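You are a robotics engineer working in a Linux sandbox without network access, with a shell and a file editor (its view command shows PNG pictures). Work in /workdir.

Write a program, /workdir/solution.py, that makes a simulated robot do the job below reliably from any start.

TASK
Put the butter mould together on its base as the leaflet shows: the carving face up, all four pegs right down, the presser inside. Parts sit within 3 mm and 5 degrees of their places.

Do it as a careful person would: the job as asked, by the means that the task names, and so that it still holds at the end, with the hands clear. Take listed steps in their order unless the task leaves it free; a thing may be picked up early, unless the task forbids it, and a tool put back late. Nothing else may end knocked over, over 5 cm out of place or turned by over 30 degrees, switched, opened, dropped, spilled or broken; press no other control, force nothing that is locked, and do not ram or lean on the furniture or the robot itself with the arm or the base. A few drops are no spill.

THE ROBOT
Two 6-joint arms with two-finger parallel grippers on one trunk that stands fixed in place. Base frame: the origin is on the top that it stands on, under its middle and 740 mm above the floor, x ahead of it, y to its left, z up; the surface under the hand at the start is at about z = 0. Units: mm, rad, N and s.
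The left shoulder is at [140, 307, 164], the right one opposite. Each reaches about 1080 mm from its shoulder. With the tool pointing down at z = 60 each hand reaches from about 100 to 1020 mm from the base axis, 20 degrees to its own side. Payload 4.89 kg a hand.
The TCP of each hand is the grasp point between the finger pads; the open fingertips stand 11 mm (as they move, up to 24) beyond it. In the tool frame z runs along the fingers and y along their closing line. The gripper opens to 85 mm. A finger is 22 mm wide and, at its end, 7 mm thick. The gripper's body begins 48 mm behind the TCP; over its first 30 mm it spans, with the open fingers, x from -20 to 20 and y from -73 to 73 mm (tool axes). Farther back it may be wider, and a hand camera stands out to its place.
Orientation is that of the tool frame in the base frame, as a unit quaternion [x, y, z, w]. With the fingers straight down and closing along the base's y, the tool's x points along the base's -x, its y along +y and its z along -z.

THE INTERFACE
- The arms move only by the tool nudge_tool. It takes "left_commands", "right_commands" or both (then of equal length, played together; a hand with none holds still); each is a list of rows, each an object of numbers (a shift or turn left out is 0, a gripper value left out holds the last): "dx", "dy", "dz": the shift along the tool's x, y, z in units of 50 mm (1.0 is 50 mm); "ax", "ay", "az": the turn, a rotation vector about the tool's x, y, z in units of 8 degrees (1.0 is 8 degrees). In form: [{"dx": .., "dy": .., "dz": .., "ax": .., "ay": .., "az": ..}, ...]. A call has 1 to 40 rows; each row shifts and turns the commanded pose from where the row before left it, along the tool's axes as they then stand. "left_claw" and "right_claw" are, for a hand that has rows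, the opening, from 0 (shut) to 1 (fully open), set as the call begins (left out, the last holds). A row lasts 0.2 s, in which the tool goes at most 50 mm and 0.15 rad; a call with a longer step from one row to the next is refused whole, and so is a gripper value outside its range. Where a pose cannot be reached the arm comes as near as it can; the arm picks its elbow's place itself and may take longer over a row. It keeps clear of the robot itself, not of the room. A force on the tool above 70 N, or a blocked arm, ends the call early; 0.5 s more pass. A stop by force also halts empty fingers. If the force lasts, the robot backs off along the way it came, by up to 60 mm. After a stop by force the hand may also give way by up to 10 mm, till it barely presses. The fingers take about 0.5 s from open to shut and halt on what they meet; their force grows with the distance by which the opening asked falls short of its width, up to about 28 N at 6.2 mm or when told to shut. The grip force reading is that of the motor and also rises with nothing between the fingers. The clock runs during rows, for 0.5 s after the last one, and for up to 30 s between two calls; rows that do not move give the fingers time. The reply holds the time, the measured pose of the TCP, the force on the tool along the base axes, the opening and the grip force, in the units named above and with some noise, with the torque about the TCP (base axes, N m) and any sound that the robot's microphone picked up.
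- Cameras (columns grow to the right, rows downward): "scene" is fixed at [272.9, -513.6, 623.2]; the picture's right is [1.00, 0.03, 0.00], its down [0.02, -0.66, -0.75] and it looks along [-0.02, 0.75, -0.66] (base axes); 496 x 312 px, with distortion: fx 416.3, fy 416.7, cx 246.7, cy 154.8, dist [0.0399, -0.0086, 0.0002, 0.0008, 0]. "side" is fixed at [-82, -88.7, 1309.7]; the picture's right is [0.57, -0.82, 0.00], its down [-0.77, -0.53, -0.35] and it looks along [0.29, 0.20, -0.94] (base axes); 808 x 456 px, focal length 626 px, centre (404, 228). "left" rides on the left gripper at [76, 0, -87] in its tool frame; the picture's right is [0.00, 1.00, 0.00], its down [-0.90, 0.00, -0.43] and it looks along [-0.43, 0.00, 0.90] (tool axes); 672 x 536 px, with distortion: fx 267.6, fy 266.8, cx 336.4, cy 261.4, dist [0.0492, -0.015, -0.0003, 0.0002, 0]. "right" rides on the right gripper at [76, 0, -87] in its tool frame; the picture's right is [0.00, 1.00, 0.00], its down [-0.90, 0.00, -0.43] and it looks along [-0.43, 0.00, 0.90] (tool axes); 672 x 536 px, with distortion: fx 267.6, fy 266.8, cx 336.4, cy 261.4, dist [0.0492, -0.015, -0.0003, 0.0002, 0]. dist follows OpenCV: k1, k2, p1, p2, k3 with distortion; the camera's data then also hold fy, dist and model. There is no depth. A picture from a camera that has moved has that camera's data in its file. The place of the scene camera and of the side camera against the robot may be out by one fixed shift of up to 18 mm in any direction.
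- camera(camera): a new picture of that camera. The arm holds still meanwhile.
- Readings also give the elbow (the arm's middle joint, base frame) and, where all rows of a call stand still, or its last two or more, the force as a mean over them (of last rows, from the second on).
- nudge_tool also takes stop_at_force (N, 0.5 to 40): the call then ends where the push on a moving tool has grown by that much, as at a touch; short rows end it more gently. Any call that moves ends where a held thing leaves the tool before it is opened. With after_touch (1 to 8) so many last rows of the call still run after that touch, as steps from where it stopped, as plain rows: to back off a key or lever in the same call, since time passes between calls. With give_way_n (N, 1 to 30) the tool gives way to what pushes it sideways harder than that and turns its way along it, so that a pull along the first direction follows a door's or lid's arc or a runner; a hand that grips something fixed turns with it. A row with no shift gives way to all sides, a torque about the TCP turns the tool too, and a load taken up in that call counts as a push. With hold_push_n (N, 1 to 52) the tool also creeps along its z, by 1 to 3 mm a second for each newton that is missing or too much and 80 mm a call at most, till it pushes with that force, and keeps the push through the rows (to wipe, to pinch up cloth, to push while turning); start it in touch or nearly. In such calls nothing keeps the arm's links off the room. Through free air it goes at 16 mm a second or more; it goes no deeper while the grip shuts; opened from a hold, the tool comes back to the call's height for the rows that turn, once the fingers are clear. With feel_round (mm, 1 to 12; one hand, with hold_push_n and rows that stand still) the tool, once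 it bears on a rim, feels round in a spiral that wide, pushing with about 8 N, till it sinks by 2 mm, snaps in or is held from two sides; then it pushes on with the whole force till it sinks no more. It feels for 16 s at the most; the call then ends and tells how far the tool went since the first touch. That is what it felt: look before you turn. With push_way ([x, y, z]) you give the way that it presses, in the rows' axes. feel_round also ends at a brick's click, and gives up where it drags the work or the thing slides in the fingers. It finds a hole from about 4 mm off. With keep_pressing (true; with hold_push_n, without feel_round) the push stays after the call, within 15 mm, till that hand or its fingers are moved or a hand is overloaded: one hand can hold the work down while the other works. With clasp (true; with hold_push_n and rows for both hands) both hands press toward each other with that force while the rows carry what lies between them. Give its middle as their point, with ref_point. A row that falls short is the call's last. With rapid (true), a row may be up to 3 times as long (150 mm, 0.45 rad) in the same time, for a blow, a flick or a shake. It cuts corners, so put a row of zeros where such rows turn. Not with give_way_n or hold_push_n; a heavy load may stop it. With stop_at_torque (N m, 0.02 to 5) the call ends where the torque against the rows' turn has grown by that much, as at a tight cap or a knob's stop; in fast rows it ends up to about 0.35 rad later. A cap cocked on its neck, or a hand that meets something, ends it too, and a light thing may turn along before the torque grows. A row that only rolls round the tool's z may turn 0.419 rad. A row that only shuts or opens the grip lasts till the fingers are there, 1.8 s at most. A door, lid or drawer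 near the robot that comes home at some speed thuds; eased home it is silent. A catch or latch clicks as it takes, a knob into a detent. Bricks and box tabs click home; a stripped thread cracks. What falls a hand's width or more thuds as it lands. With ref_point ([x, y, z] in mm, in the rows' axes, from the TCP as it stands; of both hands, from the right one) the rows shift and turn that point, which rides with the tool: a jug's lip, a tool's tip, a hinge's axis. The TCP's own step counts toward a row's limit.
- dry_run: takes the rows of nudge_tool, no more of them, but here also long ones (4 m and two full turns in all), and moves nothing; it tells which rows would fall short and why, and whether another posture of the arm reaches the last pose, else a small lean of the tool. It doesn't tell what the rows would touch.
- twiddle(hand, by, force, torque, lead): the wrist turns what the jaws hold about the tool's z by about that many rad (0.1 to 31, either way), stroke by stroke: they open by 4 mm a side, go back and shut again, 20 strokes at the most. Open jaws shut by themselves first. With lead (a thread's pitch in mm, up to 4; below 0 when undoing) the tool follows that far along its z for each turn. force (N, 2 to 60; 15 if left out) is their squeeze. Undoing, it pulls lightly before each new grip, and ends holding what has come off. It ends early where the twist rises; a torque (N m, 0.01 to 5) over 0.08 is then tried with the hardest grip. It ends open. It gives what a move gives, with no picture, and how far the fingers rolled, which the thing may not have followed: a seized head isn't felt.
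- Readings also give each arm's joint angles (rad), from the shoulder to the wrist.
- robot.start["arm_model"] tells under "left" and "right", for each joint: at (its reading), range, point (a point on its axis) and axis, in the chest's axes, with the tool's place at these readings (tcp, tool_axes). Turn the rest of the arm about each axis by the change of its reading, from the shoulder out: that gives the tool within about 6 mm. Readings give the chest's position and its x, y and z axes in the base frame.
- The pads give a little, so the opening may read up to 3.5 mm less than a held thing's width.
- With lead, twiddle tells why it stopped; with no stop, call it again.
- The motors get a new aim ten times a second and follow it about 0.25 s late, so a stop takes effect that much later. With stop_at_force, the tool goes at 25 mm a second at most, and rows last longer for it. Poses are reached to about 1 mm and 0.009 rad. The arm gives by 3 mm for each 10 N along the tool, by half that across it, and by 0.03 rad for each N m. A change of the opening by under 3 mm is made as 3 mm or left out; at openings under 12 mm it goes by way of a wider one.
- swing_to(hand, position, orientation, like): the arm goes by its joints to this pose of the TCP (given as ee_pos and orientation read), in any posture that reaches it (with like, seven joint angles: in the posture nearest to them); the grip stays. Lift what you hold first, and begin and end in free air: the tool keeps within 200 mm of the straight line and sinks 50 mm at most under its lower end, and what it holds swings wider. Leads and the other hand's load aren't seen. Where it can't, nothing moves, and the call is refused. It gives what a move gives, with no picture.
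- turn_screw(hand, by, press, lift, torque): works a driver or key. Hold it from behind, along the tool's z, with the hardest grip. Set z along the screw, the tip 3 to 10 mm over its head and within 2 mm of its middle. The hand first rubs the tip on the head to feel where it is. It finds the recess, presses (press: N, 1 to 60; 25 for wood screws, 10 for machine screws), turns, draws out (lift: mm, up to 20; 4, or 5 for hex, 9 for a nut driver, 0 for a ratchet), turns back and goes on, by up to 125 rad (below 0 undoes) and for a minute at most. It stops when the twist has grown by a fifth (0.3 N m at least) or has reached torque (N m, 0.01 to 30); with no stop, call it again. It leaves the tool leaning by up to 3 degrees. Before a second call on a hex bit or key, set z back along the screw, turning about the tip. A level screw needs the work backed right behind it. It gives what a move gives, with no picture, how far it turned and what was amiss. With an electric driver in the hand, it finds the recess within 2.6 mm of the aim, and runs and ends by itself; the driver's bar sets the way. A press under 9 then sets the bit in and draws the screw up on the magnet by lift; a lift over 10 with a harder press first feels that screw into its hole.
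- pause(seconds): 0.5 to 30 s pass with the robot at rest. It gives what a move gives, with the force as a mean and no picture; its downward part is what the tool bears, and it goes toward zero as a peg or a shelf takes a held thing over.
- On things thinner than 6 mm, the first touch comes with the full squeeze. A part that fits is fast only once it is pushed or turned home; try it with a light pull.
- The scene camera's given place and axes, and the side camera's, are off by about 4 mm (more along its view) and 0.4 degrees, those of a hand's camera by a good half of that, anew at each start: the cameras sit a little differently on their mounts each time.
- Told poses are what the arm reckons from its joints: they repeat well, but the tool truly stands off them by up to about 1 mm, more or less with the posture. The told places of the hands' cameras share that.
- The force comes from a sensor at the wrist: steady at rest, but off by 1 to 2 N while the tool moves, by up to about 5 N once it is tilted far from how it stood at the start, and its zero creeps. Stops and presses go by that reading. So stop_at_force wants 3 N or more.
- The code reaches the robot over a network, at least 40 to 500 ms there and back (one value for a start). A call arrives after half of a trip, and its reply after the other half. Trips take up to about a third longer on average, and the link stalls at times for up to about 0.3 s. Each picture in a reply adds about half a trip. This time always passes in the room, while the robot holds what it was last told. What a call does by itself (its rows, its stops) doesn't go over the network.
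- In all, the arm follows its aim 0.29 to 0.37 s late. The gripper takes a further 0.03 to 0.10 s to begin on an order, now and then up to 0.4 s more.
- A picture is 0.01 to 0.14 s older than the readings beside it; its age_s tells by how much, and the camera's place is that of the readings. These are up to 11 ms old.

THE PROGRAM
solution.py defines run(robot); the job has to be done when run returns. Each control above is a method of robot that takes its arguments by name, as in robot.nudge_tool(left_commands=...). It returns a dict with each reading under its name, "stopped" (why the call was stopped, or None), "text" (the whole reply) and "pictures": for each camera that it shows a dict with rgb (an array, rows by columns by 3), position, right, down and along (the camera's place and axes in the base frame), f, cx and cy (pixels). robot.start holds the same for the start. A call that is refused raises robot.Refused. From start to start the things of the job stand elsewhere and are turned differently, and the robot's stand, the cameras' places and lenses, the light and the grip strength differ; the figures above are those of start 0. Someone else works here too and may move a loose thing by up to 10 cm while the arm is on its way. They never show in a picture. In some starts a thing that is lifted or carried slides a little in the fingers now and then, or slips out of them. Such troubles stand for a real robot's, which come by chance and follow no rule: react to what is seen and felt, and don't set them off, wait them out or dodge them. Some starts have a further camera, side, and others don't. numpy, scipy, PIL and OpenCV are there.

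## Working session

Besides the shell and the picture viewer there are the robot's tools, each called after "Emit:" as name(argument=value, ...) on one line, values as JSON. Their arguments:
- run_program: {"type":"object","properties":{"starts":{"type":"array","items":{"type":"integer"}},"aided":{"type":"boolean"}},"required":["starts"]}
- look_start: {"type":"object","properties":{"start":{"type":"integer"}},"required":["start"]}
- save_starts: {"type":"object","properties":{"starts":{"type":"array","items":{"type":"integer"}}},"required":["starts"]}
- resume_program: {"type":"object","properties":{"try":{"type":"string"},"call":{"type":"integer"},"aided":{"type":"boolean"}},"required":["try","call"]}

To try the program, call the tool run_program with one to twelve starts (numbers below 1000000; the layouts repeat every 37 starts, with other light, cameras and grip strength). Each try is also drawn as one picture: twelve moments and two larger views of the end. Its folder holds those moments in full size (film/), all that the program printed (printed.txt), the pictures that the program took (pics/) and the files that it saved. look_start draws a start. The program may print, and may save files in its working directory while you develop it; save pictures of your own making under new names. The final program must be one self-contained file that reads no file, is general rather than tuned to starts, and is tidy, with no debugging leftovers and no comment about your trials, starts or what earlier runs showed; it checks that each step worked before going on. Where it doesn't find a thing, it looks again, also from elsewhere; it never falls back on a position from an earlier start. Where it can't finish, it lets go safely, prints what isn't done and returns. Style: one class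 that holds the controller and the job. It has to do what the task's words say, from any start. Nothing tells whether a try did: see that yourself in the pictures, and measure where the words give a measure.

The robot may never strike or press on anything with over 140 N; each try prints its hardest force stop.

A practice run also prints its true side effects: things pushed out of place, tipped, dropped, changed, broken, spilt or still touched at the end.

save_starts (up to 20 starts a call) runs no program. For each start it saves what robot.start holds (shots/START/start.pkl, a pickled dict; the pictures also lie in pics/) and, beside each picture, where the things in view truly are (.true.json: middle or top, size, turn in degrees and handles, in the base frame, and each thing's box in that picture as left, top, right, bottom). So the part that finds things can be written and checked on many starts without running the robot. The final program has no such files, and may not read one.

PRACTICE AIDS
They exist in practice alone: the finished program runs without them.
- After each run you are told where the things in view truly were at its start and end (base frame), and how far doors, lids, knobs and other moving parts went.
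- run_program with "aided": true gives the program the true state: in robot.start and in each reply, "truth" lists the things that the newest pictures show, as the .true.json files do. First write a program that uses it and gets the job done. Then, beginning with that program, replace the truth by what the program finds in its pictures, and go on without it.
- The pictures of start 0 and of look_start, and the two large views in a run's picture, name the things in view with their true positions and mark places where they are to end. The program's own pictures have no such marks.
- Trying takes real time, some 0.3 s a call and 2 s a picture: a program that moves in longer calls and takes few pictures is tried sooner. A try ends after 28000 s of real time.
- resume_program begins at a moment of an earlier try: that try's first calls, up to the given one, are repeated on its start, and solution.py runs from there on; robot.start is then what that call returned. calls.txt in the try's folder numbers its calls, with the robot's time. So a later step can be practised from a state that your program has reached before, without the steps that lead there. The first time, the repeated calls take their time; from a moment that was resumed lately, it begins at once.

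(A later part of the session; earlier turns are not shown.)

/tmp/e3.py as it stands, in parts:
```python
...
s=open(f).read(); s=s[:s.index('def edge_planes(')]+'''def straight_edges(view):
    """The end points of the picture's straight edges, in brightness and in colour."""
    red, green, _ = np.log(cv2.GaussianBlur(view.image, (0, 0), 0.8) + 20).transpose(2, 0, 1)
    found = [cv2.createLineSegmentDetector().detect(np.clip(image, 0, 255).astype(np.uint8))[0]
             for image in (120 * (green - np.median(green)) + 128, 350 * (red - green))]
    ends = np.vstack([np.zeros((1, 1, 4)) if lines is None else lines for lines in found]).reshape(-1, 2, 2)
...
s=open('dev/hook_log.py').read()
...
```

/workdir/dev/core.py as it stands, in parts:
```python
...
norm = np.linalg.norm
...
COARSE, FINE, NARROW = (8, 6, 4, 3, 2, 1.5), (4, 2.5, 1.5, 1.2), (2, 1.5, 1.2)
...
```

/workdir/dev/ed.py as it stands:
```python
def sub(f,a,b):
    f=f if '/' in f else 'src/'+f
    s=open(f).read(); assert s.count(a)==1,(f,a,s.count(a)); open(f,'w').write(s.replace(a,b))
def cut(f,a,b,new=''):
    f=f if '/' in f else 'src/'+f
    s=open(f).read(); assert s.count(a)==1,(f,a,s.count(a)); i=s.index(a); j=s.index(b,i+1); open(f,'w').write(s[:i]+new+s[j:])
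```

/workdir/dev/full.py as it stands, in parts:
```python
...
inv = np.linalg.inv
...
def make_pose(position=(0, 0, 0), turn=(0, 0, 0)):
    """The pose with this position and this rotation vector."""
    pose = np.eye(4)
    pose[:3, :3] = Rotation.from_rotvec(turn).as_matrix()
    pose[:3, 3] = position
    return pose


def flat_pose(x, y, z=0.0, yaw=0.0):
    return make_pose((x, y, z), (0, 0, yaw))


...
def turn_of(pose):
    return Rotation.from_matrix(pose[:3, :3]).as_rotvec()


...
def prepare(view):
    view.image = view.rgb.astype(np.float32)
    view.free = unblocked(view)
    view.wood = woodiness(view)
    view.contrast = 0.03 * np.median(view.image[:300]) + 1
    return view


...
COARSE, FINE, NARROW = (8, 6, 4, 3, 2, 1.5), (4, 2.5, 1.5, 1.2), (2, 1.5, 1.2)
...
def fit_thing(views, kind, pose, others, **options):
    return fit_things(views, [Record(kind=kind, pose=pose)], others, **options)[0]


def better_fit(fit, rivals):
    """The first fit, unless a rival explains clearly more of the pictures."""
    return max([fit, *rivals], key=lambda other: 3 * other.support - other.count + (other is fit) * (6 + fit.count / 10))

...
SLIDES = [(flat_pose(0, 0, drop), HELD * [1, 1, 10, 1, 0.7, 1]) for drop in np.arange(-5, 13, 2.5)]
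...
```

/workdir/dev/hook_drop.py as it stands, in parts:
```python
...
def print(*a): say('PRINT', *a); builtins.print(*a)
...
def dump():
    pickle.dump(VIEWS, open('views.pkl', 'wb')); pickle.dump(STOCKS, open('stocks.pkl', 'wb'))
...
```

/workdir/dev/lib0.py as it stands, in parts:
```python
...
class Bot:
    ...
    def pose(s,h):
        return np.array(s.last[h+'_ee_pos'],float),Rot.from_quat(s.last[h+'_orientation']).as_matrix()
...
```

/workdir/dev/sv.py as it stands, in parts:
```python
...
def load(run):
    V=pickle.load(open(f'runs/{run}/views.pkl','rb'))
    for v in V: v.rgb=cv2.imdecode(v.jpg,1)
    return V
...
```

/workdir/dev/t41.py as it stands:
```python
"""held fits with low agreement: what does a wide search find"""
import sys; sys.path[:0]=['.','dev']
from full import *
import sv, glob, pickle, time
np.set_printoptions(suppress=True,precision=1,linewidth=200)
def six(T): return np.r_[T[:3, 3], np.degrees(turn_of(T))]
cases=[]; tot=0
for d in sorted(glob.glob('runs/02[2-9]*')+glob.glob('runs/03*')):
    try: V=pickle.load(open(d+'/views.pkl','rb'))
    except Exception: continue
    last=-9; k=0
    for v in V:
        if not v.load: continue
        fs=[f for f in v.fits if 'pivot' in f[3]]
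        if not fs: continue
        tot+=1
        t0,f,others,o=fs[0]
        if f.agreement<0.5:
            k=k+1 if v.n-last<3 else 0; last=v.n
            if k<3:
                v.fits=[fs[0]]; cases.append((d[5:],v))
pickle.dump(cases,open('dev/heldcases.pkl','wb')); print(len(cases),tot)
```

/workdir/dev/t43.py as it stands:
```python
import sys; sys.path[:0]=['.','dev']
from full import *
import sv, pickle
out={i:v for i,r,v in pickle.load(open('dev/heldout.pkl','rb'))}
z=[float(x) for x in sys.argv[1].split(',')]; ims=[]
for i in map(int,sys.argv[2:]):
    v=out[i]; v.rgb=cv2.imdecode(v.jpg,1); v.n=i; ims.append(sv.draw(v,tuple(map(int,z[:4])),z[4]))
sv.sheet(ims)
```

View /workdir/a.jpg

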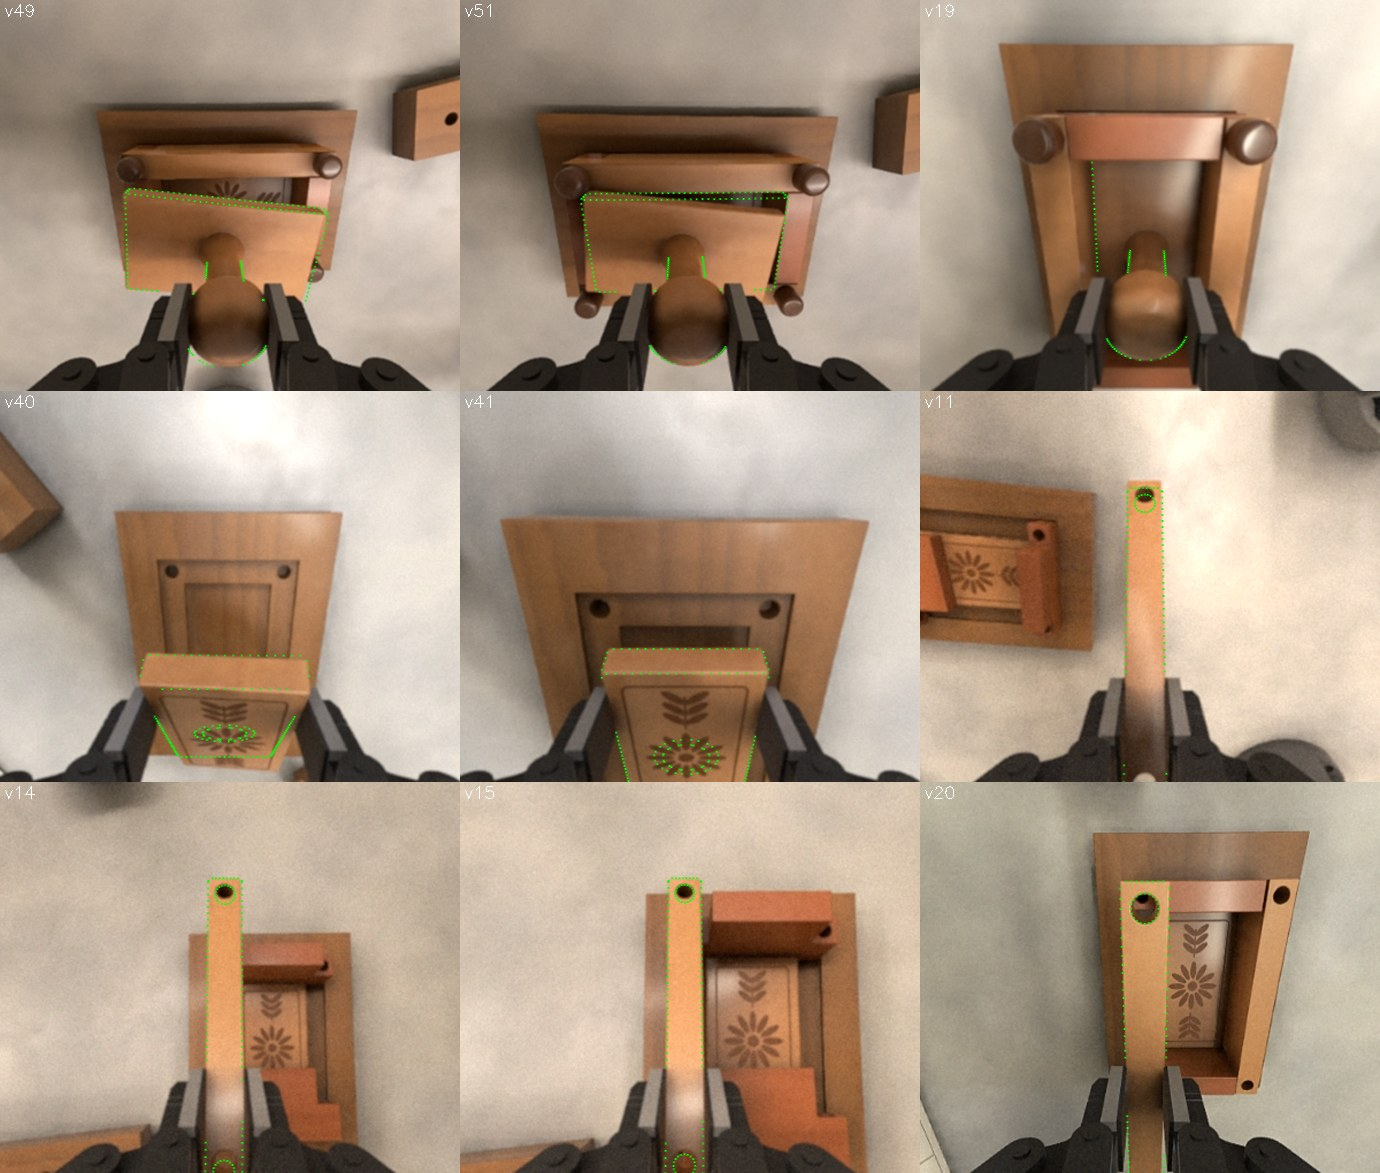

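```bash
cd /workdir && cat > dev/t42.py <<'EOF'
import sys; sys.path[:0]=['.','dev']
from full import *
import sv, pickle, time
np.set_printoptions(suppress=True,precision=1,linewidth=200)
def six(T): return np.r_[T[:3, 3], np.degrees(turn_of(T))]
cases=pickle.load(open('dev/heldcases.pkl','rb')); out=[]
for i,(r,view) in enumerate(cases):
    view.rgb=cv2.imdecode(view.jpg,1); prepare(view)
    t0,f,others,o=view.fits[0]; kind=t0.kind
    pads=o['pivot']
    def fit_from(change, spreads, reaches, pose=t0.pose):
        return fit_thing([view], kind, pads @ change @ inv(pads) @ pose, others, spreads=spreads, reaches=reaches, pivot=pads)
    a=better_fit(f,[fit_from(*c,FINE) for c in SLIDES])
    if a.agreement>=0.5 or kind=='peg':
        for k in('image','free','wood','rgb'): delattr(view,k)
        continue
    t=time.time()
    spin=kind=='presser'
    sp=np.array([2,0.3,3,0.008,0.05,0.05 if spin else 0.005])
    rng=np.random.default_rng(0)
    b=a; tr=[]
    for scale in (1,1,0.5,0.25):
        st=rng.normal(size=(40,4))*[2,5,0.25,0.12*spin]*scale
        fs=[fit_from(make_pose((x,0,z),(0,sw,0))@flat_pose(0,0,0,s),sp,FINE, b.pose if scale<1 else t0.pose) for x,z,sw,s in st]
        b=max([b,*fs],key=lambda o:3*o.support-o.count); tr.append(round(float(b.agreement),2))
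    print(i,r,'v%d'%view.n,kind,'a %.2f ->'%(a.agreement),tr,'n%d'%b.count,six(inv(pads)@b.pose@inv(t0.pose)@pads),'%.1fs'%(time.time()-t),flush=True)
    view.fits=[(t0,b,others,o)]; out.append((i,r,Record(**{k:x for k,x in vars(view).items() if k not in('image','free','wood','rgb')})))
    for k in('image','free','wood','rgb'): delattr(view,k)
pickle.dump(out,open('dev/heldout.pkl','wb'))
EOF
python dev/t42.py
```

```text
3 023_start2 v15 plate a 0.44 -> [0.93, 0.93, 0.93, 0.93] n144 [  0.6  -0.    0.9   0.3 -10.   -0.3] 1.6s
4 023_start2 v16 plate a 0.46 -> [0.89, 0.89, 0.92, 0.93] n144 [  0.7   0.1   0.7   0.9 -10.1  -0.4] 1.6s
11 023_start23 v111 side board a 0.39 -> [0.64, 0.71, 0.76, 0.76] n131 [ 6.9  0.3  1.6  0.3 -9.5 -0.1] 1.6s
12 023_start23 v112 side board a 0.49 -> [0.82, 0.87, 0.87, 0.87] n130 [ 5.6  0.3  2.5  0.3 -8.4 -0.2] 1.5s
13 023_start23 v115 side board a 0.47 -> [0.64, 0.84, 0.88, 0.88] n132 [ 6.8  0.5 -2.   0.6 -8.5 -0.4] 1.6s
14 023_start23 v116 side board a 0.49 -> [0.59, 0.59, 0.76, 0.79] n132 [ 6.5  0.1  4.1  0.1 -7.9 -0.5] 1.6s
15 023_start23 v118 side board a 0.39 -> [0.54, 0.55, 0.58, 0.6] n134 [ 2.6  0.4 -6.3 -0.1 -4.6 -0.3] 1.6s
16 023_start23 v141 side board a 0.49 -> [0.51, 0.57, 0.59, 0.61] n139 [ 2.5  0.2 -3.6 -0.2 -3.1 -0.2] 1.6s
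19 023_start27 v88 presser a 0.47 -> [0.48, 0.56, 0.59, 0.6] n78 [-4.1 -0.1  2.8 -0.1  5.6  1.6] 1.4s
20 023_start7 v82 side board a 0.33 -> [0.59, 0.59, 0.95, 0.95] n131 [-1.7 -0.2 20.6  0.1 -0.2  0. ] 1.5s
26 025_start3 v83 end board a 0.47 -> [0.92, 0.92, 0.92, 0.92] n106 [ 0.   0.   0.7 -0.1 -5.7  0. ] 1.4s
27 025_start4 v120 end board a 0.00 -> [0.0, 0.0, 0.0, 0.0] n0 [ 0. -0. -0. -0. -0. -0.] 0.8s
40 028_start35 v15 plate a 0.09 -> [0.31, 0.31, 0.35, 0.41] n158 [-0.2 -0.3  3.   0.1 33.8  0.3] 1.6s
41 028_start35 v16 plate a 0.22 -> [0.61, 0.62, 0.81, 0.82] n163 [ 0.1  0.1  0.6 -0.5 14.3 -0.7] 1.6s
43 028_start39 v21 plate a 0.47 -> [0.93, 0.93, 0.93, 0.93] n144 [ 0.4 -0.1  0.8  0.2 -8.8 -0.2] 1.6s
49 030_start44 v97 presser a 0.24 -> [0.45, 0.45, 0.48, 0.48] n158 [ -0.6  -0.  -10.9   0.5   2.6   5.8] 1.8s
50 030_start44 v98 presser a 0.12 -> [0.49, 0.49, 0.49, 0.51] n165 [ -0.8  -0.1 -10.9   0.5   2.9   5.7] 1.7s
51 030_start44 v99 presser a 0.24 -> [0.51, 0.54, 0.54, 0.56] n168 [-3.   0.4  2.   0.3  0.6  5.6] 1.7s
52 030_start45 v90 presser a 0.13 -> [0.39, 0.47, 0.76, 0.81] n165 [-3.1  0.  -0.3 -0.2 33.   0.8] 1.6s
53 030_start45 v91 presser a 0.15 -> [0.48, 0.48, 0.74, 0.83] n158 [-3.4  0.4 -0.6  0.5 38.5  1.1] 1.5s
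54 030_start45 v92 presser a 0.23 -> [0.45, 0.45, 0.52, 0.52] n146 [ 1.5 -0.2 -5.1 -2.3 26.6 -4. ] 1.5s
55 030_start45 v161 presser a 0.49 -> [0.83, 0.83, 0.89, 0.9] n196 [-3.4 -0.2  2.5  0.6  3.2  1.6] 1.8s
56 030_start45 v163 presser a 0.46 -> [0.88, 0.88, 0.89, 0.89] n182 [-3.4  0.1  1.9  1.   3.   1. ] 1.8s
64 030_start47 v220 side board a 0.45 -> [0.81, 0.81, 0.81, 0.81] n129 [ 0.9 -0.3 -3.7 -0.1 -6.6  0.1] 1.5s
65 030_start47 v221 side board a 0.44 -> [0.85, 0.85, 0.85, 0.85] n128 [ 1.1 -0.2 -4.  -0.  -6.4  0.3] 1.5s
66 030_start47 v222 side board a 0.45 -> [0.89, 0.89, 0.89, 0.89] n128 [ 1.  -0.1 -4.4 -0.  -5.9  0.3] 1.6s
```

```bash
cd /workdir && python dev/t43.py 230,190,450,370,3.1 49 50 51 19
```

```text
(no output)
```

View /workdir/a.jpg

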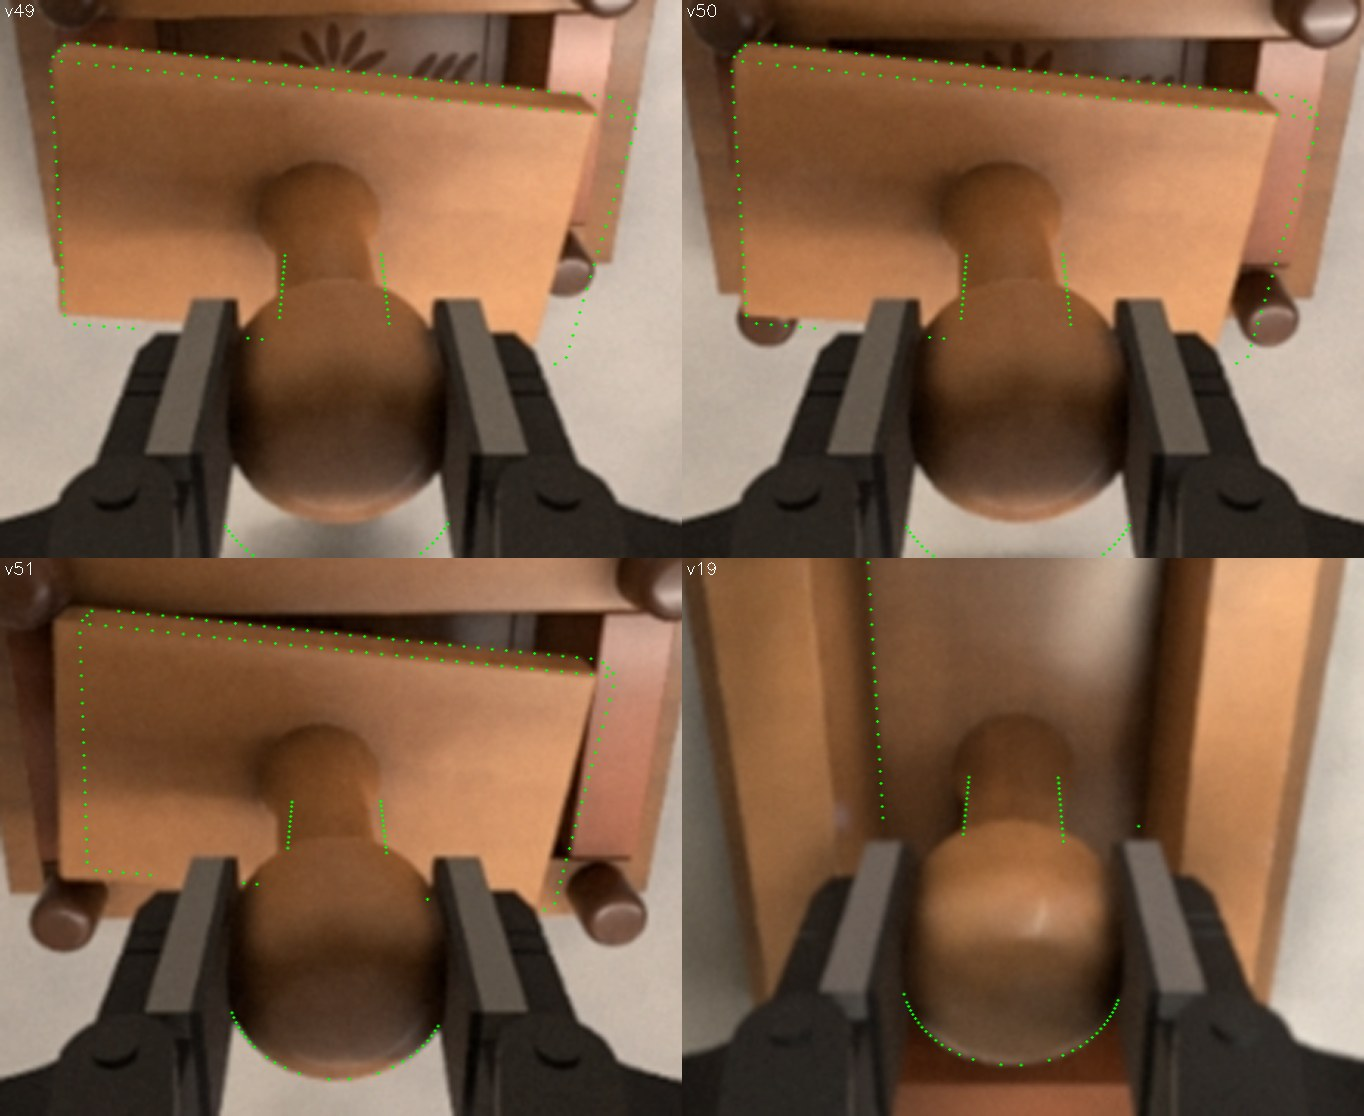

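```bash
cd /workdir && python - <<'EOF'
import sys; sys.path[:0]=['dev']
from ed import *
cut('dev/t42.py',"    sp=np.array([2,0.3","    print(i,r",'''    sp=np.array([2,0.4,3,0.05 if spin else 0.008,0.06,0.06 if spin else 0.005])
    rng=np.random.default_rng(int(sys.argv[1]))
    b=a; tr=[]
    for scale,reach in ((1,COARSE[1:]),(0.4,COARSE[1:]),(0.4,FINE),(0.2,FINE)):
        st=rng.uniform(-1,1,size=(60 if scale==1 else 25,6))*[4,0,12,0.1*spin,0.6,0.2*spin]*scale
        if scale==1: st[:,[0,2]]*=0.3; st[:,4]*=np.abs(st[:,4])/0.6
        fs=[fit_from(make_pose(s[:3],s[3:]),sp,reach, b.pose if scale<1 else t0.pose) for s in st]
        b=max([b,*fs],key=lambda o:3*o.support-o.count); tr.append(round(float(b.agreement),2))
''')
EOF
python dev/t42.py 0; python dev/t42.py 1 | cut -c1-110
```

```text
3 023_start2 v15 plate a 0.44 -> [0.93, 0.93, 0.93, 0.93] n144 [ 0.6 -0.   0.9  0.3 -9.9 -0.3] 1.6s
4 023_start2 v16 plate a 0.46 -> [0.89, 0.92, 0.95, 0.96] n144 [ 0.6  0.2  0.9  1.2 -9.8 -0.4] 1.7s
11 023_start23 v111 side board a 0.39 -> [0.75, 0.79, 0.79, 0.79] n130 [ 7.2  0.4  1.3  0.3 -9.8 -0.2] 1.5s
12 023_start23 v112 side board a 0.49 -> [0.87, 0.87, 0.88, 0.88] n130 [ 6.4  0.3  2.   0.3 -9.1 -0.2] 1.6s
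13 023_start23 v115 side board a 0.47 -> [0.84, 0.88, 0.88, 0.88] n132 [ 6.9  0.5 -2.   0.6 -8.5 -0.4] 1.6s
14 023_start23 v116 side board a 0.49 -> [0.61, 0.78, 0.78, 0.79] n133 [ 6.6  0.1  3.9  0.1 -8.1 -0.5] 1.6s
15 023_start23 v118 side board a 0.39 -> [0.61, 0.77, 0.77, 0.77] n131 [ 8.   0.4 -6.2 -0.  -8.  -0.4] 1.5s
16 023_start23 v141 side board a 0.49 -> [0.61, 0.64, 0.67, 0.68] n136 [  5.4   0.7 -10.6  -0.2  -7.7  -0.6] 1.5s
19 023_start27 v88 presser a 0.47 -> [0.59, 0.61, 0.61, 0.62] n68 [-2.1 -0.2  1.  -0.4  2.7  1.1] 1.4s
20 023_start7 v82 side board a 0.33 -> [0.56, 0.95, 0.95, 0.95] n131 [-1.7 -0.2 20.6  0.  -0.2  0. ] 1.5s
26 025_start3 v83 end board a 0.47 -> [0.92, 0.92, 0.92, 0.92] n106 [ 0.   0.   0.7 -0.1 -5.6  0. ] 1.3s
27 025_start4 v120 end board a 0.00 -> [0.0, 0.0, 0.0, 0.0] n0 [ 0. -0. -0. -0. -0. -0.] 0.7s
40 028_start35 v15 plate a 0.09 -> [0.34, 0.39, 0.4, 0.51] n159 [ 1.   1.  -1.7 -2.5 30.6 -0. ] 1.6s
41 028_start35 v16 plate a 0.22 -> [0.79, 0.81, 0.81, 0.81] n164 [ 0.1  0.1  0.5 -0.4 14.3 -0.7] 1.6s
43 028_start39 v21 plate a 0.47 -> [0.91, 0.92, 0.92, 0.92] n144 [ 0.5 -0.   0.6  0.4 -8.9 -0.3] 1.6s
49 030_start44 v97 presser a 0.24 -> [0.73, 0.73, 0.72, 0.73] n160 [-0.1  0.3 -0.8  3.6 -0.2  6.5] 1.7s
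50 030_start44 v98 presser a 0.12 -> [0.71, 0.71, 0.71, 0.71] n162 [-0.   0.3 -0.9  3.7 -0.2  6.6] 1.7s
51 030_start44 v99 presser a 0.24 -> [0.84, 0.84, 0.84, 0.84] n156 [-0.3  0.3 -0.7  3.6 -1.2  6.4] 1.7s
52 030_start45 v90 presser a 0.13 -> [0.77, 0.81, 0.81, 0.77] n180 [-3.6  0.1  1.1 -0.3 34.1  0.6] 1.6s
53 030_start45 v91 presser a 0.15 -> [0.48, 0.85, 0.85, 0.85] n163 [-3.4 -0.  -0.4 -0.5 38.6  0.7] 1.6s
54 030_start45 v92 presser a 0.23 -> [0.51, 0.88, 0.88, 0.89] n157 [-3.8  0.  -0.2 -0.3 41.6  0.8] 1.6s
55 030_start45 v161 presser a 0.49 -> [0.83, 0.89, 0.9, 0.9] n196 [-3.4 -0.2  2.5  0.6  3.2  1.6] 1.9s
56 030_start45 v163 presser a 0.46 -> [0.88, 0.88, 0.88, 0.88] n182 [-3.3  0.1  1.9  1.   2.9  1. ] 1.9s
64 030_start47 v220 side board a 0.45 -> [0.8, 0.81, 0.81, 0.81] n129 [ 1.  -0.3 -3.4 -0.1 -7.   0.1] 1.5s
65 030_start47 v221 side board a 0.44 -> [0.84, 0.85, 0.85, 0.85] n128 [ 1.1 -0.2 -3.7 -0.  -6.9  0.3] 1.5s
66 030_start47 v222 side board a 0.45 -> [0.86, 0.87, 0.87, 0.87] n128 [ 1.1 -0.1 -4.1 -0.1 -6.4  0.4] 1.4s
3 023_start2 v15 plate a 0.44 -> [0.93, 0.93, 0.93, 0.93] n144 [ 0.6 -0.   0.9  0.3 -9.9 -0.3] 1.5s
4 023_start2 v16 plate a 0.46 -> [0.9, 0.93, 0.95, 0.95] n144 [ 0.6  0.2  0.9  1.2 -9.9 -0.4] 1.5s
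11 023_start23 v111 side board a 0.39 -> [0.75, 0.75, 0.76, 0.77] n131 [ 7.2  0.4  1.3  0.3 -9.8 -0.2] 1.4s
12 023_start23 v112 side board a 0.49 -> [0.87, 0.87, 0.87, 0.87] n130 [ 4.7  0.3  3.1  0.2 -7.5 -0.2] 1.4s
13 023_start23 v115 side board a 0.47 -> [0.82, 0.82, 0.88, 0.88] n132 [ 6.6  0.5 -1.8  0.5 -8.3 -0.4] 1.5s
14 023_start23 v116 side board a 0.49 -> [0.6, 0.76, 0.78, 0.78] n134 [ 6.3  0.1  4.5  0.1 -7.6 -0.5] 1.4s
15 023_start23 v118 side board a 0.39 -> [0.62, 0.78, 0.79, 0.79] n130 [ 8.4  0.4 -6.9 -0.  -8.5 -0.4] 1.4s
16 023_start23 v141 side board a 0.49 -> [0.6, 0.6, 0.6, 0.62] n139 [ 2.6  0.3 -3.6 -0.1 -3.2 -0.3] 1.5s
19 023_start27 v88 presser a 0.47 -> [0.61, 0.61, 0.59, 0.61] n72 [-3.2 -0.1  2.  -0.1  4.3  1.5] 1.4s
20 023_start7 v82 side board a 0.33 -> [0.63, 0.95, 0.95, 0.95] n131 [-1.8 -0.2 20.7  0.1 -0.3  0.1] 1.5s
26 025_start3 v83 end board a 0.47 -> [0.92, 0.92, 0.92, 0.92] n106 [ 0.   0.   0.7 -0.1 -5.6  0. ] 1.3s
27 025_start4 v120 end board a 0.00 -> [0.0, 0.0, 0.0, 0.0] n0 [ 0. -0. -0. -0. -0. -0.] 0.7s
40 028_start35 v15 plate a 0.09 -> [0.31, 0.38, 0.39, 0.45] n156 [ 1.5  1.3 -1.7 -1.5 30.7 -0.4] 1.6s
41 028_start35 v16 plate a 0.22 -> [0.79, 0.83, 0.83, 0.83] n163 [ 0.1  0.1  0.6 -0.4 14.2 -0.7] 1.6s
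43 028_start39 v21 plate a 0.47 -> [0.91, 0.93, 0.93, 0.93] n144 [ 0.5 -0.1  0.7  0.4 -8.8 -0.3] 1.5s
49 030_start44 v97 presser a 0.24 -> [0.73, 0.73, 0.73, 0.73] n161 [-0.2  0.3 -0.7  3.6 -0.2  6.7] 1.7s
50 030_start44 v98 presser a 0.12 -> [0.72, 0.72, 0.72, 0.72] n162 [-0.1  0.3 -0.9  3.6 -0.2  6.7] 1.7s
51 030_start44 v99 presser a 0.24 -> [0.83, 0.86, 0.86, 0.86] n158 [-0.3  0.3 -0.7  3.7 -1.2  6.4] 1.7s
52 030_start45 v90 presser a 0.13 -> [0.75, 0.79, 0.85, 0.85] n156 [-3.1 -0.3 -0.5 -1.  33.   0.4] 1.5s
53 030_start45 v91 presser a 0.15 -> [0.73, 0.84, 0.86, 0.86] n156 [-3.4  0.2 -0.4  0.1 38.5  1. ] 1.5s
54 030_start45 v92 presser a 0.23 -> [0.51, 0.87, 0.89, 0.9] n157 [-3.8  0.  -0.2 -0.2 41.6  0.8] 1.6s
55 030_start45 v161 presser a 0.49 -> [0.83, 0.89, 0.89, 0.89] n196 [-3.4 -0.2  2.5  0.7  3.2  1.6] 1.8s
56 030_start45 v163 presser a 0.46 -> [0.89, 0.89, 0.89, 0.89] n181 [-3.3  0.1  1.9  1.   2.9  1. ] 1.8s
64 030_start47 v220 side board a 0.45 -> [0.8, 0.81, 0.82, 0.82] n127 [ 1.1 -0.3 -3.  -0.1 -7.5  0.1] 1.4s
65 030_start47 v221 side board a 0.44 -> [0.84, 0.85, 0.85, 0.85] n128 [ 1.1 -0.2 -3.7 -0.  -6.8  0.3] 1.4s
66 030_start47 v222 side board a 0.45 -> [0.87, 0.89, 0.89, 0.89] n128 [ 1.  -0.1 -4.2 -0.1 -6.2  0.4] 1.4s
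```

```bash
cd /workdir && sed -i 's/if f.agreement<0.5:/if 0.5<=f.agreement<0.7 or (t0.kind=="peg" and f.agreement<0.5):/; s/if k<3:/if k<2:/' dev/t41.py && python dev/t41.py && python - <<'EOF'
import sys; sys.path[:0]=['dev']
from ed import *
sub('dev/t42.py',"if a.agreement>=0.5 or kind=='peg':","if a.agreement>=0.7 or (o['spreads'][0]>0.5 and kind=='peg'):")
sub('dev/t42.py',"    print(i,r,","    if b.support>a.support+15: print(i,r,'+%d'%(b.support-a.support),")
EOF
timeout 560 python dev/t42.py 0 | cut -c1-130
```

```text
242 1692
0 023_start15 +35 v64 side board a 0.59 -> [0.83, 0.83, 0.83, 0.84] n128 [ 1.1 -0.4  4.  -0.  -7.6 -0.6] 1.3s
5 023_start15 +18 v90 peg a 0.67 -> [0.82, 0.82, 0.8, 0.8] n30 [-1.   0.2  0.5  0.   5.6 -0. ] 1.1s
7 023_start15 +18 v97 peg a 0.67 -> [0.82, 0.83, 0.83, 0.82] n29 [-1.7 -0.   1.4 -0.   4.   0. ] 1.0s
11 023_start2 +23 v66 peg a 0.69 -> [0.77, 0.76, 0.76, 0.76] n40 [-4.1 -0.1  2.5  0.  20.3  0. ] 1.1s
14 023_start22 +19 v62 peg a 0.69 -> [0.72, 0.72, 0.71, 0.71] n37 [-1.5 -0.1 -0.6  0.  21.   0. ] 1.1s
17 023_start22 +21 v80 presser a 0.68 -> [0.78, 0.79, 0.79, 0.79] n124 [-3.8  0.3  2.7  1.6  3.3  0.4] 1.4s
18 023_start22 +26 v83 presser a 0.58 -> [0.82, 0.79, 0.8, 0.8] n75 [-3.7  0.1  2.4  0.3  4.9 -1. ] 1.3s
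25 023_start23 +30 v66 side board a 0.64 -> [0.86, 0.87, 0.87, 0.87] n130 [-1.6 -0.1  2.3 -0.1 -0.2  0.1] 1.3s
26 023_start23 +16 v67 side board a 0.66 -> [0.78, 0.78, 0.78, 0.78] n130 [ 1.   0.   0.1 -0.1 -3.   0. ] 1.3s
27 023_start23 +29 v80 side board a 0.61 -> [0.81, 0.81, 0.81, 0.81] n132 [ 0.8 -0.   0.4 -0.  -2.8  0. ] 1.3s
28 023_start23 +45 v82 side board a 0.50 -> [0.82, 0.84, 0.84, 0.84] n130 [ 2.3  0.1 -5.   0.1 -5.1 -0. ] 1.3s
29 023_start23 +21 v98 side board a 0.65 -> [0.8, 0.8, 0.81, 0.81] n131 [ 3.4 -0.  -2.1 -0.  -3.7  0. ] 1.4s
30 023_start23 +47 v99 side board a 0.54 -> [0.85, 0.88, 0.88, 0.89] n131 [ 5.6  0.  -1.7 -0.1 -6.9  0. ] 1.3s
31 023_start23 +43 v113 side board a 0.53 -> [0.85, 0.86, 0.86, 0.86] n130 [ 6.7  0.3 -1.8  0.4 -8.6 -0.2] 1.4s
32 023_start23 +51 v114 side board a 0.50 -> [0.88, 0.89, 0.89, 0.89] n130 [ 7.   0.4 -2.   0.4 -8.8 -0.2] 1.4s
33 023_start23 +30 v117 side board a 0.53 -> [0.69, 0.74, 0.74, 0.76] n134 [ 6.8  0.3 -4.8 -0.1 -6.6 -0.3] 1.4s
34 023_start23 +34 v120 side board a 0.50 -> [0.66, 0.77, 0.77, 0.77] n133 [ 7.3  0.3 -5.4 -0.  -7.2 -0.3] 1.4s
35 023_start23 +26 v138 side board a 0.51 -> [0.61, 0.66, 0.68, 0.72] n136 [ 7.   0.7 -7.9 -0.2 -7.7 -0.4] 1.4s
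36 023_start23 +16 v139 side board a 0.51 -> [0.55, 0.58, 0.6, 0.65] n136 [ 5.1  0.7 -7.4 -0.1 -6.3 -0.7] 1.4s
39 023_start27 +26 v58 peg a 0.64 -> [0.7, 0.73, 0.74, 0.74] n126 [-7.7 -0.2  9.3 -0.2  2.4  0. ] 1.4s
40 023_start27 +28 v59 peg a 0.65 -> [0.73, 0.76, 0.78, 0.77] n125 [-6.8  0.   8.3 -0.2  2.9  0. ] 1.4s
42 023_start27 +17 v67 peg a 0.64 -> [0.75, 0.76, 0.76, 0.76] n29 [-1.  -0.1  0.5  0.   6.   0. ] 1.1s
44 023_start27 +26 v79 peg a 0.62 -> [0.69, 0.69, 0.69, 0.69] n133 [-2.3  0.8 -0.5 -1.3 20.8 -0.1] 1.4s
45 023_start27 +18 v80 peg a 0.45 -> [0.64, 0.64, 0.64, 0.66] n114 [-0.1  0.3 -1.2 -2.1 13.  -0. ] 1.3s
48 023_start7 +27 v98 peg a 0.58 -> [0.58, 0.57, 0.54, 0.54] n78 [-1.2  0.2 -1.  -0.7 19.9  0. ] 1.1s
51 023_start7 +42 v124 presser a 0.55 -> [0.75, 0.75, 0.75, 0.75] n214 [ 2.4  0.1 -0.1 -0.3 -1.7 -1.8] 1.8s
52 023_start7 +57 v125 presser a 0.58 -> [0.84, 0.84, 0.84, 0.84] n215 [ 2.4 -0.  -0.3  0.1 -1.7 -1.2] 1.9s
53 024_start2 +43 v16 plate a 0.58 -> [0.89, 0.91, 0.91, 0.93] n143 [ 2.   0.3 -9.4  0.9 -6.7 -0.1] 1.6s
54 024_start2 +44 v17 plate a 0.56 -> [0.9, 0.9, 0.9, 0.9] n143 [ 1.8  0.2 -9.7  0.2 -6.1 -0.1] 1.6s
57 025_start3 +21 v84 end board a 0.68 -> [0.75, 0.76, 0.76, 0.76] n111 [-1.4  0.1  3.5  0.7  0.8  0. ] 1.2s
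69 026_start16 +17 v76 peg a 0.65 -> [0.71, 0.73, 0.73, 0.73] n118 [-2.2 -0.2  2.9  0.1  0.6  0. ] 1.3s
71 027_start18 +29 v59 peg a 0.53 -> [0.61, 0.65, 0.65, 0.65] n127 [-6.  -0.3  4.5  1.2 25.3 -0.1] 1.4s
75 027_start18 +18 v75 peg a 0.65 -> [0.81, 0.81, 0.81, 0.85] n29 [-2.  -0.1  2.2  0.   4.1 -0. ] 1.1s
79 027_start19 +20 v62 peg a 0.57 -> [0.68, 0.68, 0.68, 0.72] n34 [-1.  -0.1 -1.8  0.  24.7  0. ] 1.1s
83 027_start19 +21 v85 peg a 0.64 -> [0.63, 0.71, 0.71, 0.71] n37 [-2.2 -0.4 -0.4  0.1 22.1  0. ] 1.1s
90 027_start28 +27 v88 peg a 0.55 -> [0.68, 0.68, 0.68, 0.68] n124 [-0.5 -0.8 -1.8  0.7 13.6  0. ] 1.4s
92 027_start28 +24 v95 peg a 0.67 -> [0.87, 0.89, 0.89, 0.89] n105 [ 0.3 -0.  -0.1 -0.7 -1.4 -0. ] 1.3s
104 027_start29 +19 v84 peg a 0.64 -> [0.62, 0.61, 0.61, 0.61] n41 [ 1.8 -0.  -4.5  0.  21.7 -0. ] 1.1s
107 027_start29 +32 v96 presser a 0.66 -> [0.87, 0.87, 0.87, 0.87] n164 [ 2.5 -0.1 -2.1  0.1 -1.3 -0.4] 1.6s
108 027_start29 +37 v97 presser a 0.61 -> [0.84, 0.84, 0.84, 0.84] n165 [ 2.7 -0.1 -2.2  0.1 -1.8 -0.6] 1.6s
110 027_start32 +24 v77 peg a 0.66 -> [0.92, 0.92, 0.92, 0.92] n105 [-1.  -0.1  1.6 -0.8 -1.1 -0. ] 1.3s
112 027_start32 +34 v93 peg a 0.58 -> [0.64, 0.59, 0.61, 0.64] n72 [ 1.5  0.7  2.5 -0.2 42.6 -0. ] 1.1s
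116 027_start32 +48 v134 peg a 0.47 -> [0.75, 0.77, 0.79, 0.79] n122 [-5.3 -0.1  6.6  0.2 -0.6  0. ] 1.4s
117 027_start32 +30 v138 peg a 0.66 -> [0.81, 0.81, 0.82, 0.82] n103 [ 1.1  0.  -0.5  0.2 -4.2 -0. ] 1.3s
118 027_start32 +31 v139 peg a 0.67 -> [0.86, 0.84, 0.84, 0.84] n103 [ 1.   0.  -0.7  0.2 -3.2 -0. ] 1.3s
119 027_start32 +25 v142 peg a 0.67 -> [0.85, 0.82, 0.82, 0.84] n99 [ 1.8  0.1 -1.   0.1 -5.7 -0. ] 1.3s
120 027_start32 +28 v143 peg a 0.70 -> [0.81, 0.84, 0.84, 0.84] n106 [ 1.   0.  -0.3  0.2 -3.7 -0. ] 1.3s
122 027_start32 +25 v167 peg a 0.60 -> [0.73, 0.73, 0.73, 0.77] n39 [ 1.1  0.1 -3.9 -0.  19.5  0. ] 1.1s
125 028_start24 +18 v51 peg a 0.65 -> [0.72, 0.71, 0.74, 0.75] n110 [-2.9  0.3  2.1  0.8 10.1  0. ] 1.4s
126 028_start24 +17 v59 peg a 0.69 -> [0.71, 0.72, 0.72, 0.72] n34 [-1.   0.2 -0.9 -0.  19.8 -0. ] 1.1s
132 028_start34 +16 v52 peg a 0.68 -> [0.68, 0.58, 0.56, 0.53] n68 [-5.6  0.2  4.4 -0.  19.6 -0. ] 1.1s
136 028_start34 +19 v71 peg a 0.65 -> [0.75, 0.77, 0.77, 0.77] n110 [-3.3 -0.2  3.2 -1.4  5.2 -0. ] 1.3s
141 028_start35 +19 v53 peg a 0.70 -> [0.76, 0.76, 0.76, 0.72] n53 [-3.8 -0.2  3.   0.2 13.3 -0. ] 1.1s
143 028_start35 +24 v58 peg a 0.69 -> [0.79, 0.81, 0.81, 0.83] n112 [-3.2  0.3  3.4 -0.3  0.5 -0. ] 1.3s
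145 028_start35 +27 v65 peg a 0.55 -> [0.81, 0.83, 0.83, 0.84] n99 [ 1.6 -0.1 -1.2  0.  -5.1 -0. ] 1.3s
148 028_start37 +25 v50 peg a 0.61 -> [0.69, 0.76, 0.76, 0.76] n114 [-2.6 -0.1  1.7  1.   8.   0. ] 1.3s
150 028_start37 +36 v59 peg a 0.69 -> [0.72, 0.81, 0.8, 0.8] n54 [-1.8  1.3 -1.9 -0.2 27.3  0. ] 1.1s
152 028_start37 +24 v73 peg a 0.69 -> [0.81, 0.81, 0.81, 0.81] n38 [-0.9  0.  -1.7 -0.  24.5 -0. ] 1.1s
153 028_start37 +35 v89 presser a 0.69 -> [0.89, 0.9, 0.9, 0.9] n173 [ 3.1  0.1 -2.5  0.5 -1.8 -0.2] 1.6s
157 028_start38 +32 v72 peg a 0.52 -> [0.46, 0.48, 0.5, 0.53] n80 [-4.6 -0.4  3.4  0.3 35.8  0. ] 1.1s
158 028_start38 +22 v79 peg a 0.68 -> [0.88, 0.88, 0.88, 0.88] n35 [-3.8 -0.   3.2  0.  12.   0. ] 1.1s
162 028_start39 +39 v23 plate a 0.59 -> [0.9, 0.9, 0.9, 0.9] n144 [  2.4   0.1 -10.7   0.1  -6.7   0.1] 1.4s
165 028_start39 +30 v64 peg a 0.62 -> [0.69, 0.68, 0.62, 0.62] n73 [-4.5  0.5  2.4  0.4 21.8 -0. ] 1.2s
167 028_start39 +23 v76 peg a 0.67 -> [0.85, 0.85, 0.85, 0.85] n34 [-3.6  0.1  3.  -0.  12.2 -0. ] 1.1s
169 028_start39 +54 v83 peg a 0.67 -> [0.61, 0.74, 0.85, 0.85] n70 [ 0.6 -0.   0.2  0.  51.8 -0. ] 1.2s
170 028_start39 +31 v90 peg a 0.69 -> [0.69, 0.75, 0.75, 0.75] n51 [-3.8  0.1  1.1  0.2 24.3  0. ] 1.1s
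174 029_start40 +74 v77 peg a 0.59 -> [0.75, 0.76, 0.76, 0.78] n165 [ -0.8  -0.4  -0.1  -0.4 -29.2   0.2] 1.4s
176 029_start40 +16 v108 peg a 0.66 -> [0.75, 0.74, 0.74, 0.74] n111 [-2.   0.   1.6  0.5  6.8  0. ] 1.3s
177 029_start40 +23 v109 peg a 0.67 -> [0.48, 0.48, 0.48, 0.48] n64 [-0.1  0.  -1.4 -0.5 14.3 -0. ] 1.2s
183 029_start41 +43 v78 peg a 0.41 -> [0.5, 0.69, 0.7, 0.7] n118 [  4.7   0.5  -0.3  -0.2 -42.6   0. ] 1.4s
189 029_start43 +22 v29 end board a 0.66 -> [0.85, 0.85, 0.85, 0.85] n97 [-0.9 -0.2  2.1 -0.2  0.6 -0. ] 1.2s
193 029_start43 +27 v62 peg a 0.69 -> [0.81, 0.81, 0.81, 0.81] n42 [-3.7  0.1  3.2 -0.  11.8 -0. ] 1.1s
198 030_start44 +16 v69 peg a 0.69 -> [0.82, 0.82, 0.84, 0.84] n27 [-3.2  0.   2.7 -0.   9.8  0. ] 1.1s
202 030_start44 +20 v262 presser a 0.62 -> [0.73, 0.71, 0.71, 0.71] n134 [-2.7 -0.   2.4  0.8  2.2  0.1] 1.5s
203 030_start44 +19 v263 presser a 0.55 -> [0.55, 0.55, 0.59, 0.59] n86 [-3.5  0.4  1.9  3.9 20.  -3.4] 1.4s
213 030_start45 +81 v120 presser a 0.51 -> [0.65, 0.83, 0.84, 0.85] n190 [-5.1  0.2 -0.9 -0.5 17.   2. ] 1.7s
214 030_start45 +82 v159 presser a 0.51 -> [0.89, 0.89, 0.89, 0.89] n196 [-3.4 -0.1  2.6  1.4  3.1  1.7] 1.8s
215 030_start45 +69 v160 presser a 0.53 -> [0.84, 0.84, 0.84, 0.84] n198 [-3.3 -0.   2.5  1.2  3.1  1.5] 1.8s
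220 030_start46 +33 v58 peg a 0.48 -> [0.69, 0.69, 0.72, 0.74] n109 [-4.1  0.2  5.7 -0.2 -4.1  0. ] 1.4s
227 030_start46 +16 v155 peg a 0.69 -> [0.72, 0.72, 0.72, 0.66] n36 [-1.7  0.2  1.6 -0.1  7.3  0. ] 1.2s
230 030_start46 +63 v169 peg a 0.50 -> [0.51, 0.8, 0.8, 0.81] n129 [-2.8  1.  -0.6  0.8  2.4 -0.1] 1.5s
233 030_start47 +35 v216 side board a 0.61 -> [0.86, 0.86, 0.87, 0.87] n128 [ 1.5 -0.1 -2.5 -0.1 -6.6  0.1] 1.5s
234 030_start47 +40 v218 side board a 0.65 -> [0.92, 0.92, 0.93, 0.93] n128 [ 1.  -0.3 -4.4 -0.1 -6.1  0.3] 1.5s
235 030_start47 +39 v223 side board a 0.57 -> [0.87, 0.89, 0.89, 0.89] n128 [ 0.5  0.1 -3.9  0.   3.2  0.3] 1.4s
236 030_start47 +29 v224 side board a 0.68 -> [0.86, 0.86, 0.86, 0.86] n123 [ 0.2  0.1 -3.1  0.  -3.  -0. ] 1.4s
240 030_start47 +16 v254 peg a 0.62 -> [0.79, 0.76, 0.76, 0.81] n27 [-3.2 -0.1  1.7  0.  17.2  0. ] 1.1s
241 030_start47 +24 v261 peg a 0.62 -> [0.81, 0.81, 0.81, 0.81] n37 [-3.   0.1  2.2 -0.  13.2 -0. ] 1.1s
```

```bash
cd /workdir && grep -n -E "PRINT|STOCK|refit peg|SEAT peg" runs/030_start46/log.txt | tail -22 | cut -c1-150
```

```text
1468:    SEAT peg [1.21 0.04 0.48] True
1519:    SEAT peg [1.62 5.16 0.92] True
1520:PRINT the peg isn't seen to sit right
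1543:STOCK views [195, 196, 197, 198, 199, 200]
1545:    refit peg block a0.80 n400 at [421.73 -78.96  18.18] step [ 1.02  0.72  0.59 -0.02 -0.07 -0.2 ]
1557:    refit peg a0.85 n273 at [448.94 263.85  52.47] step [-0.94  0.11  0.06 -0.05  0.9  -0.  ]
1558:    SEAT peg [3.89 0.12 2.74] True
1559:    refit peg a0.90 n280 at [323.32 239.79  52.31] step [-0.34 -0.45  0.01 -0.19  0.01 -0.  ]
1560:    SEAT peg [ 1.84 -0.17  1.24] True
1561:    refit peg a0.83 n281 at [336.43 163.84  52.37] step [-0.09  0.69 -0.07 -0.07  0.23 -0.  ]
1562:    SEAT peg [ 1.89 -0.02  0.53] True
1564:    refit peg a0.52 n504 at [465.83 187.82  61.53] step [ 2.53  1.12  4.13  1.55 -0.71 -0.  ]
1636:STOCK views [208, 209, 210, 211, 212, 213]
1638:    refit peg block a0.87 n504 at [421.97 -79.12  18.36] step [-0.12 -0.23  0.18  0.03 -0.12  0.22]
1650:    refit peg a0.92 n278 at [449.15 264.01  52.7 ] step [-0.37 -0.3  -0.43 -0.27 -0.07  0.  ]
1651:    SEAT peg [ 4.31 -0.29  2.68] True
1652:    refit peg a0.90 n295 at [323.21 239.84  52.97] step [-0.07 -0.04  0.07 -0.23  0.34 -0.  ]
1653:    SEAT peg [ 1.76 -0.1   0.87] True
1655:    refit peg a0.93 n408 at [336.81 164.08  53.11] step [-0.1  -0.94  0.36 -0.58  0.56  0.  ]
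1656:    SEAT peg [1.05 0.33 0.94] True
1658:    refit peg a0.56 n539 at [467.42 188.17  62.25] step [ 5.72  2.67  4.49  2.19 -3.25  0.  ]
1664:PRINT The mould is put together.
```

```bash
cd /workdir && cat > dev/t44.py <<'EOF'
import glob,re,numpy as np
from collections import defaultdict
R=defaultdict(list)
Z={'plate':25,'end board':49.5,'side board':49.5,'peg':52.5,'presser':74}
for f in sorted(glob.glob('runs/02[3-9]*/log.txt')+glob.glob('runs/03*/log.txt')):
    base=None; rnd=False
    for l in open(f):
        if l.startswith('ROUND'): rnd=True
        if l.startswith('SURVEY'): rnd=False
        m=re.match(r'\s+refit (.*) a(\S+) n(\d+) at \[(.*?)\]',l)
        if not m: continue
        p=np.array([float(x) for x in m[4].split()])
        if m[1]=='base': base=p
        elif m[1] in Z and base is not None and np.linalg.norm((p-base)[:2])<80 and abs(p[2]-Z[m[1]])<12:
            R[m[1],rnd].append((float(m[2]),int(m[3]),round(p[2]-Z[m[1]],1),f.split('/')[1]))
for k,v in sorted(R.items()):
    a=np.array([x[:3] for x in v])
    print(k,len(v),'n',np.percentile(a[:,1],[0,10,50,90]).round(),'a',np.percentile(a[:,0],[0,2,10,50]).round(2))
    print('    low:',[(x[0],x[1],float(x[2]),x[3][:3]+x[3][9:]) for x in sorted(v) if x[0]<0.6 and x[1]>100][:22])
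EOF
python dev/t44.py
```

```text
('end board', False) 29 n [ 507.  607. 1189. 1763.] a [0.73 0.75 0.79 0.82]
    low: []
('end board', True) 312 n [  0. 194. 298. 968.] a [0.   0.22 0.69 0.84]
    low: [(0.18, 978, -2.6, '02323'), (0.2, 1006, -0.2, '02323'), (0.2, 1013, -1.1, '02323'), (0.21, 1017, -0.7, '02323'), (0.22, 981, -0.6, '02323'), (0.24, 973, -1.3, '02323'), (0.33, 341, -0.4, '02824'), (0.35, 115, 0.2, '02728'), (0.56, 1050, 1.4, '02510'), (0.58, 395, 0.1, '02835'), (0.59, 364, 1.0, '02940')]
('peg', False) 5 n [409. 413. 505. 759.] a [0.84 0.84 0.85 0.92]
    low: []
('peg', True) 281 n [  0. 214. 278. 330.] a [0.   0.53 0.8  0.9 ]
    low: [(0.31, 513, 6.6, '02724'), (0.35, 391, 5.7, '02839'), (0.45, 290, 4.4, '02940'), (0.52, 504, 9.0, '03046'), (0.53, 115, -0.3, '0237'), (0.56, 539, 9.8, '03046')]
('plate', False) 20 n [ 481.  659. 1294. 1844.] a [0.65 0.66 0.71 0.84]
    low: []
('plate', True) 176 n [  0.   0. 304. 827.] a [0.   0.   0.   0.87]
    low: [(0.1, 238, -1.2, '02824'), (0.18, 330, -0.2, '02835'), (0.19, 454, 2.9, '02940'), (0.28, 300, 0.8, '02839'), (0.31, 304, 0.5, '02837'), (0.49, 951, -0.3, '02510'), (0.54, 931, -0.1, '02510'), (0.54, 972, -0.6, '02510'), (0.57, 119, -0.6, '0254'), (0.57, 293, 1.1, '02941'), (0.57, 1003, 0.6, '0254'), (0.59, 307, -0.5, '03046')]
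('presser', True) 21 n [440. 501. 609. 703.] a [0.61 0.65 0.71 0.79]
    low: []
('side board', False) 13 n [ 957. 1041. 1499. 1546.] a [0.89 0.89 0.89 0.9 ]
    low: []
('side board', True) 245 n [ 74. 442. 603. 932.] a [0.28 0.71 0.82 0.92]
    low: []
```

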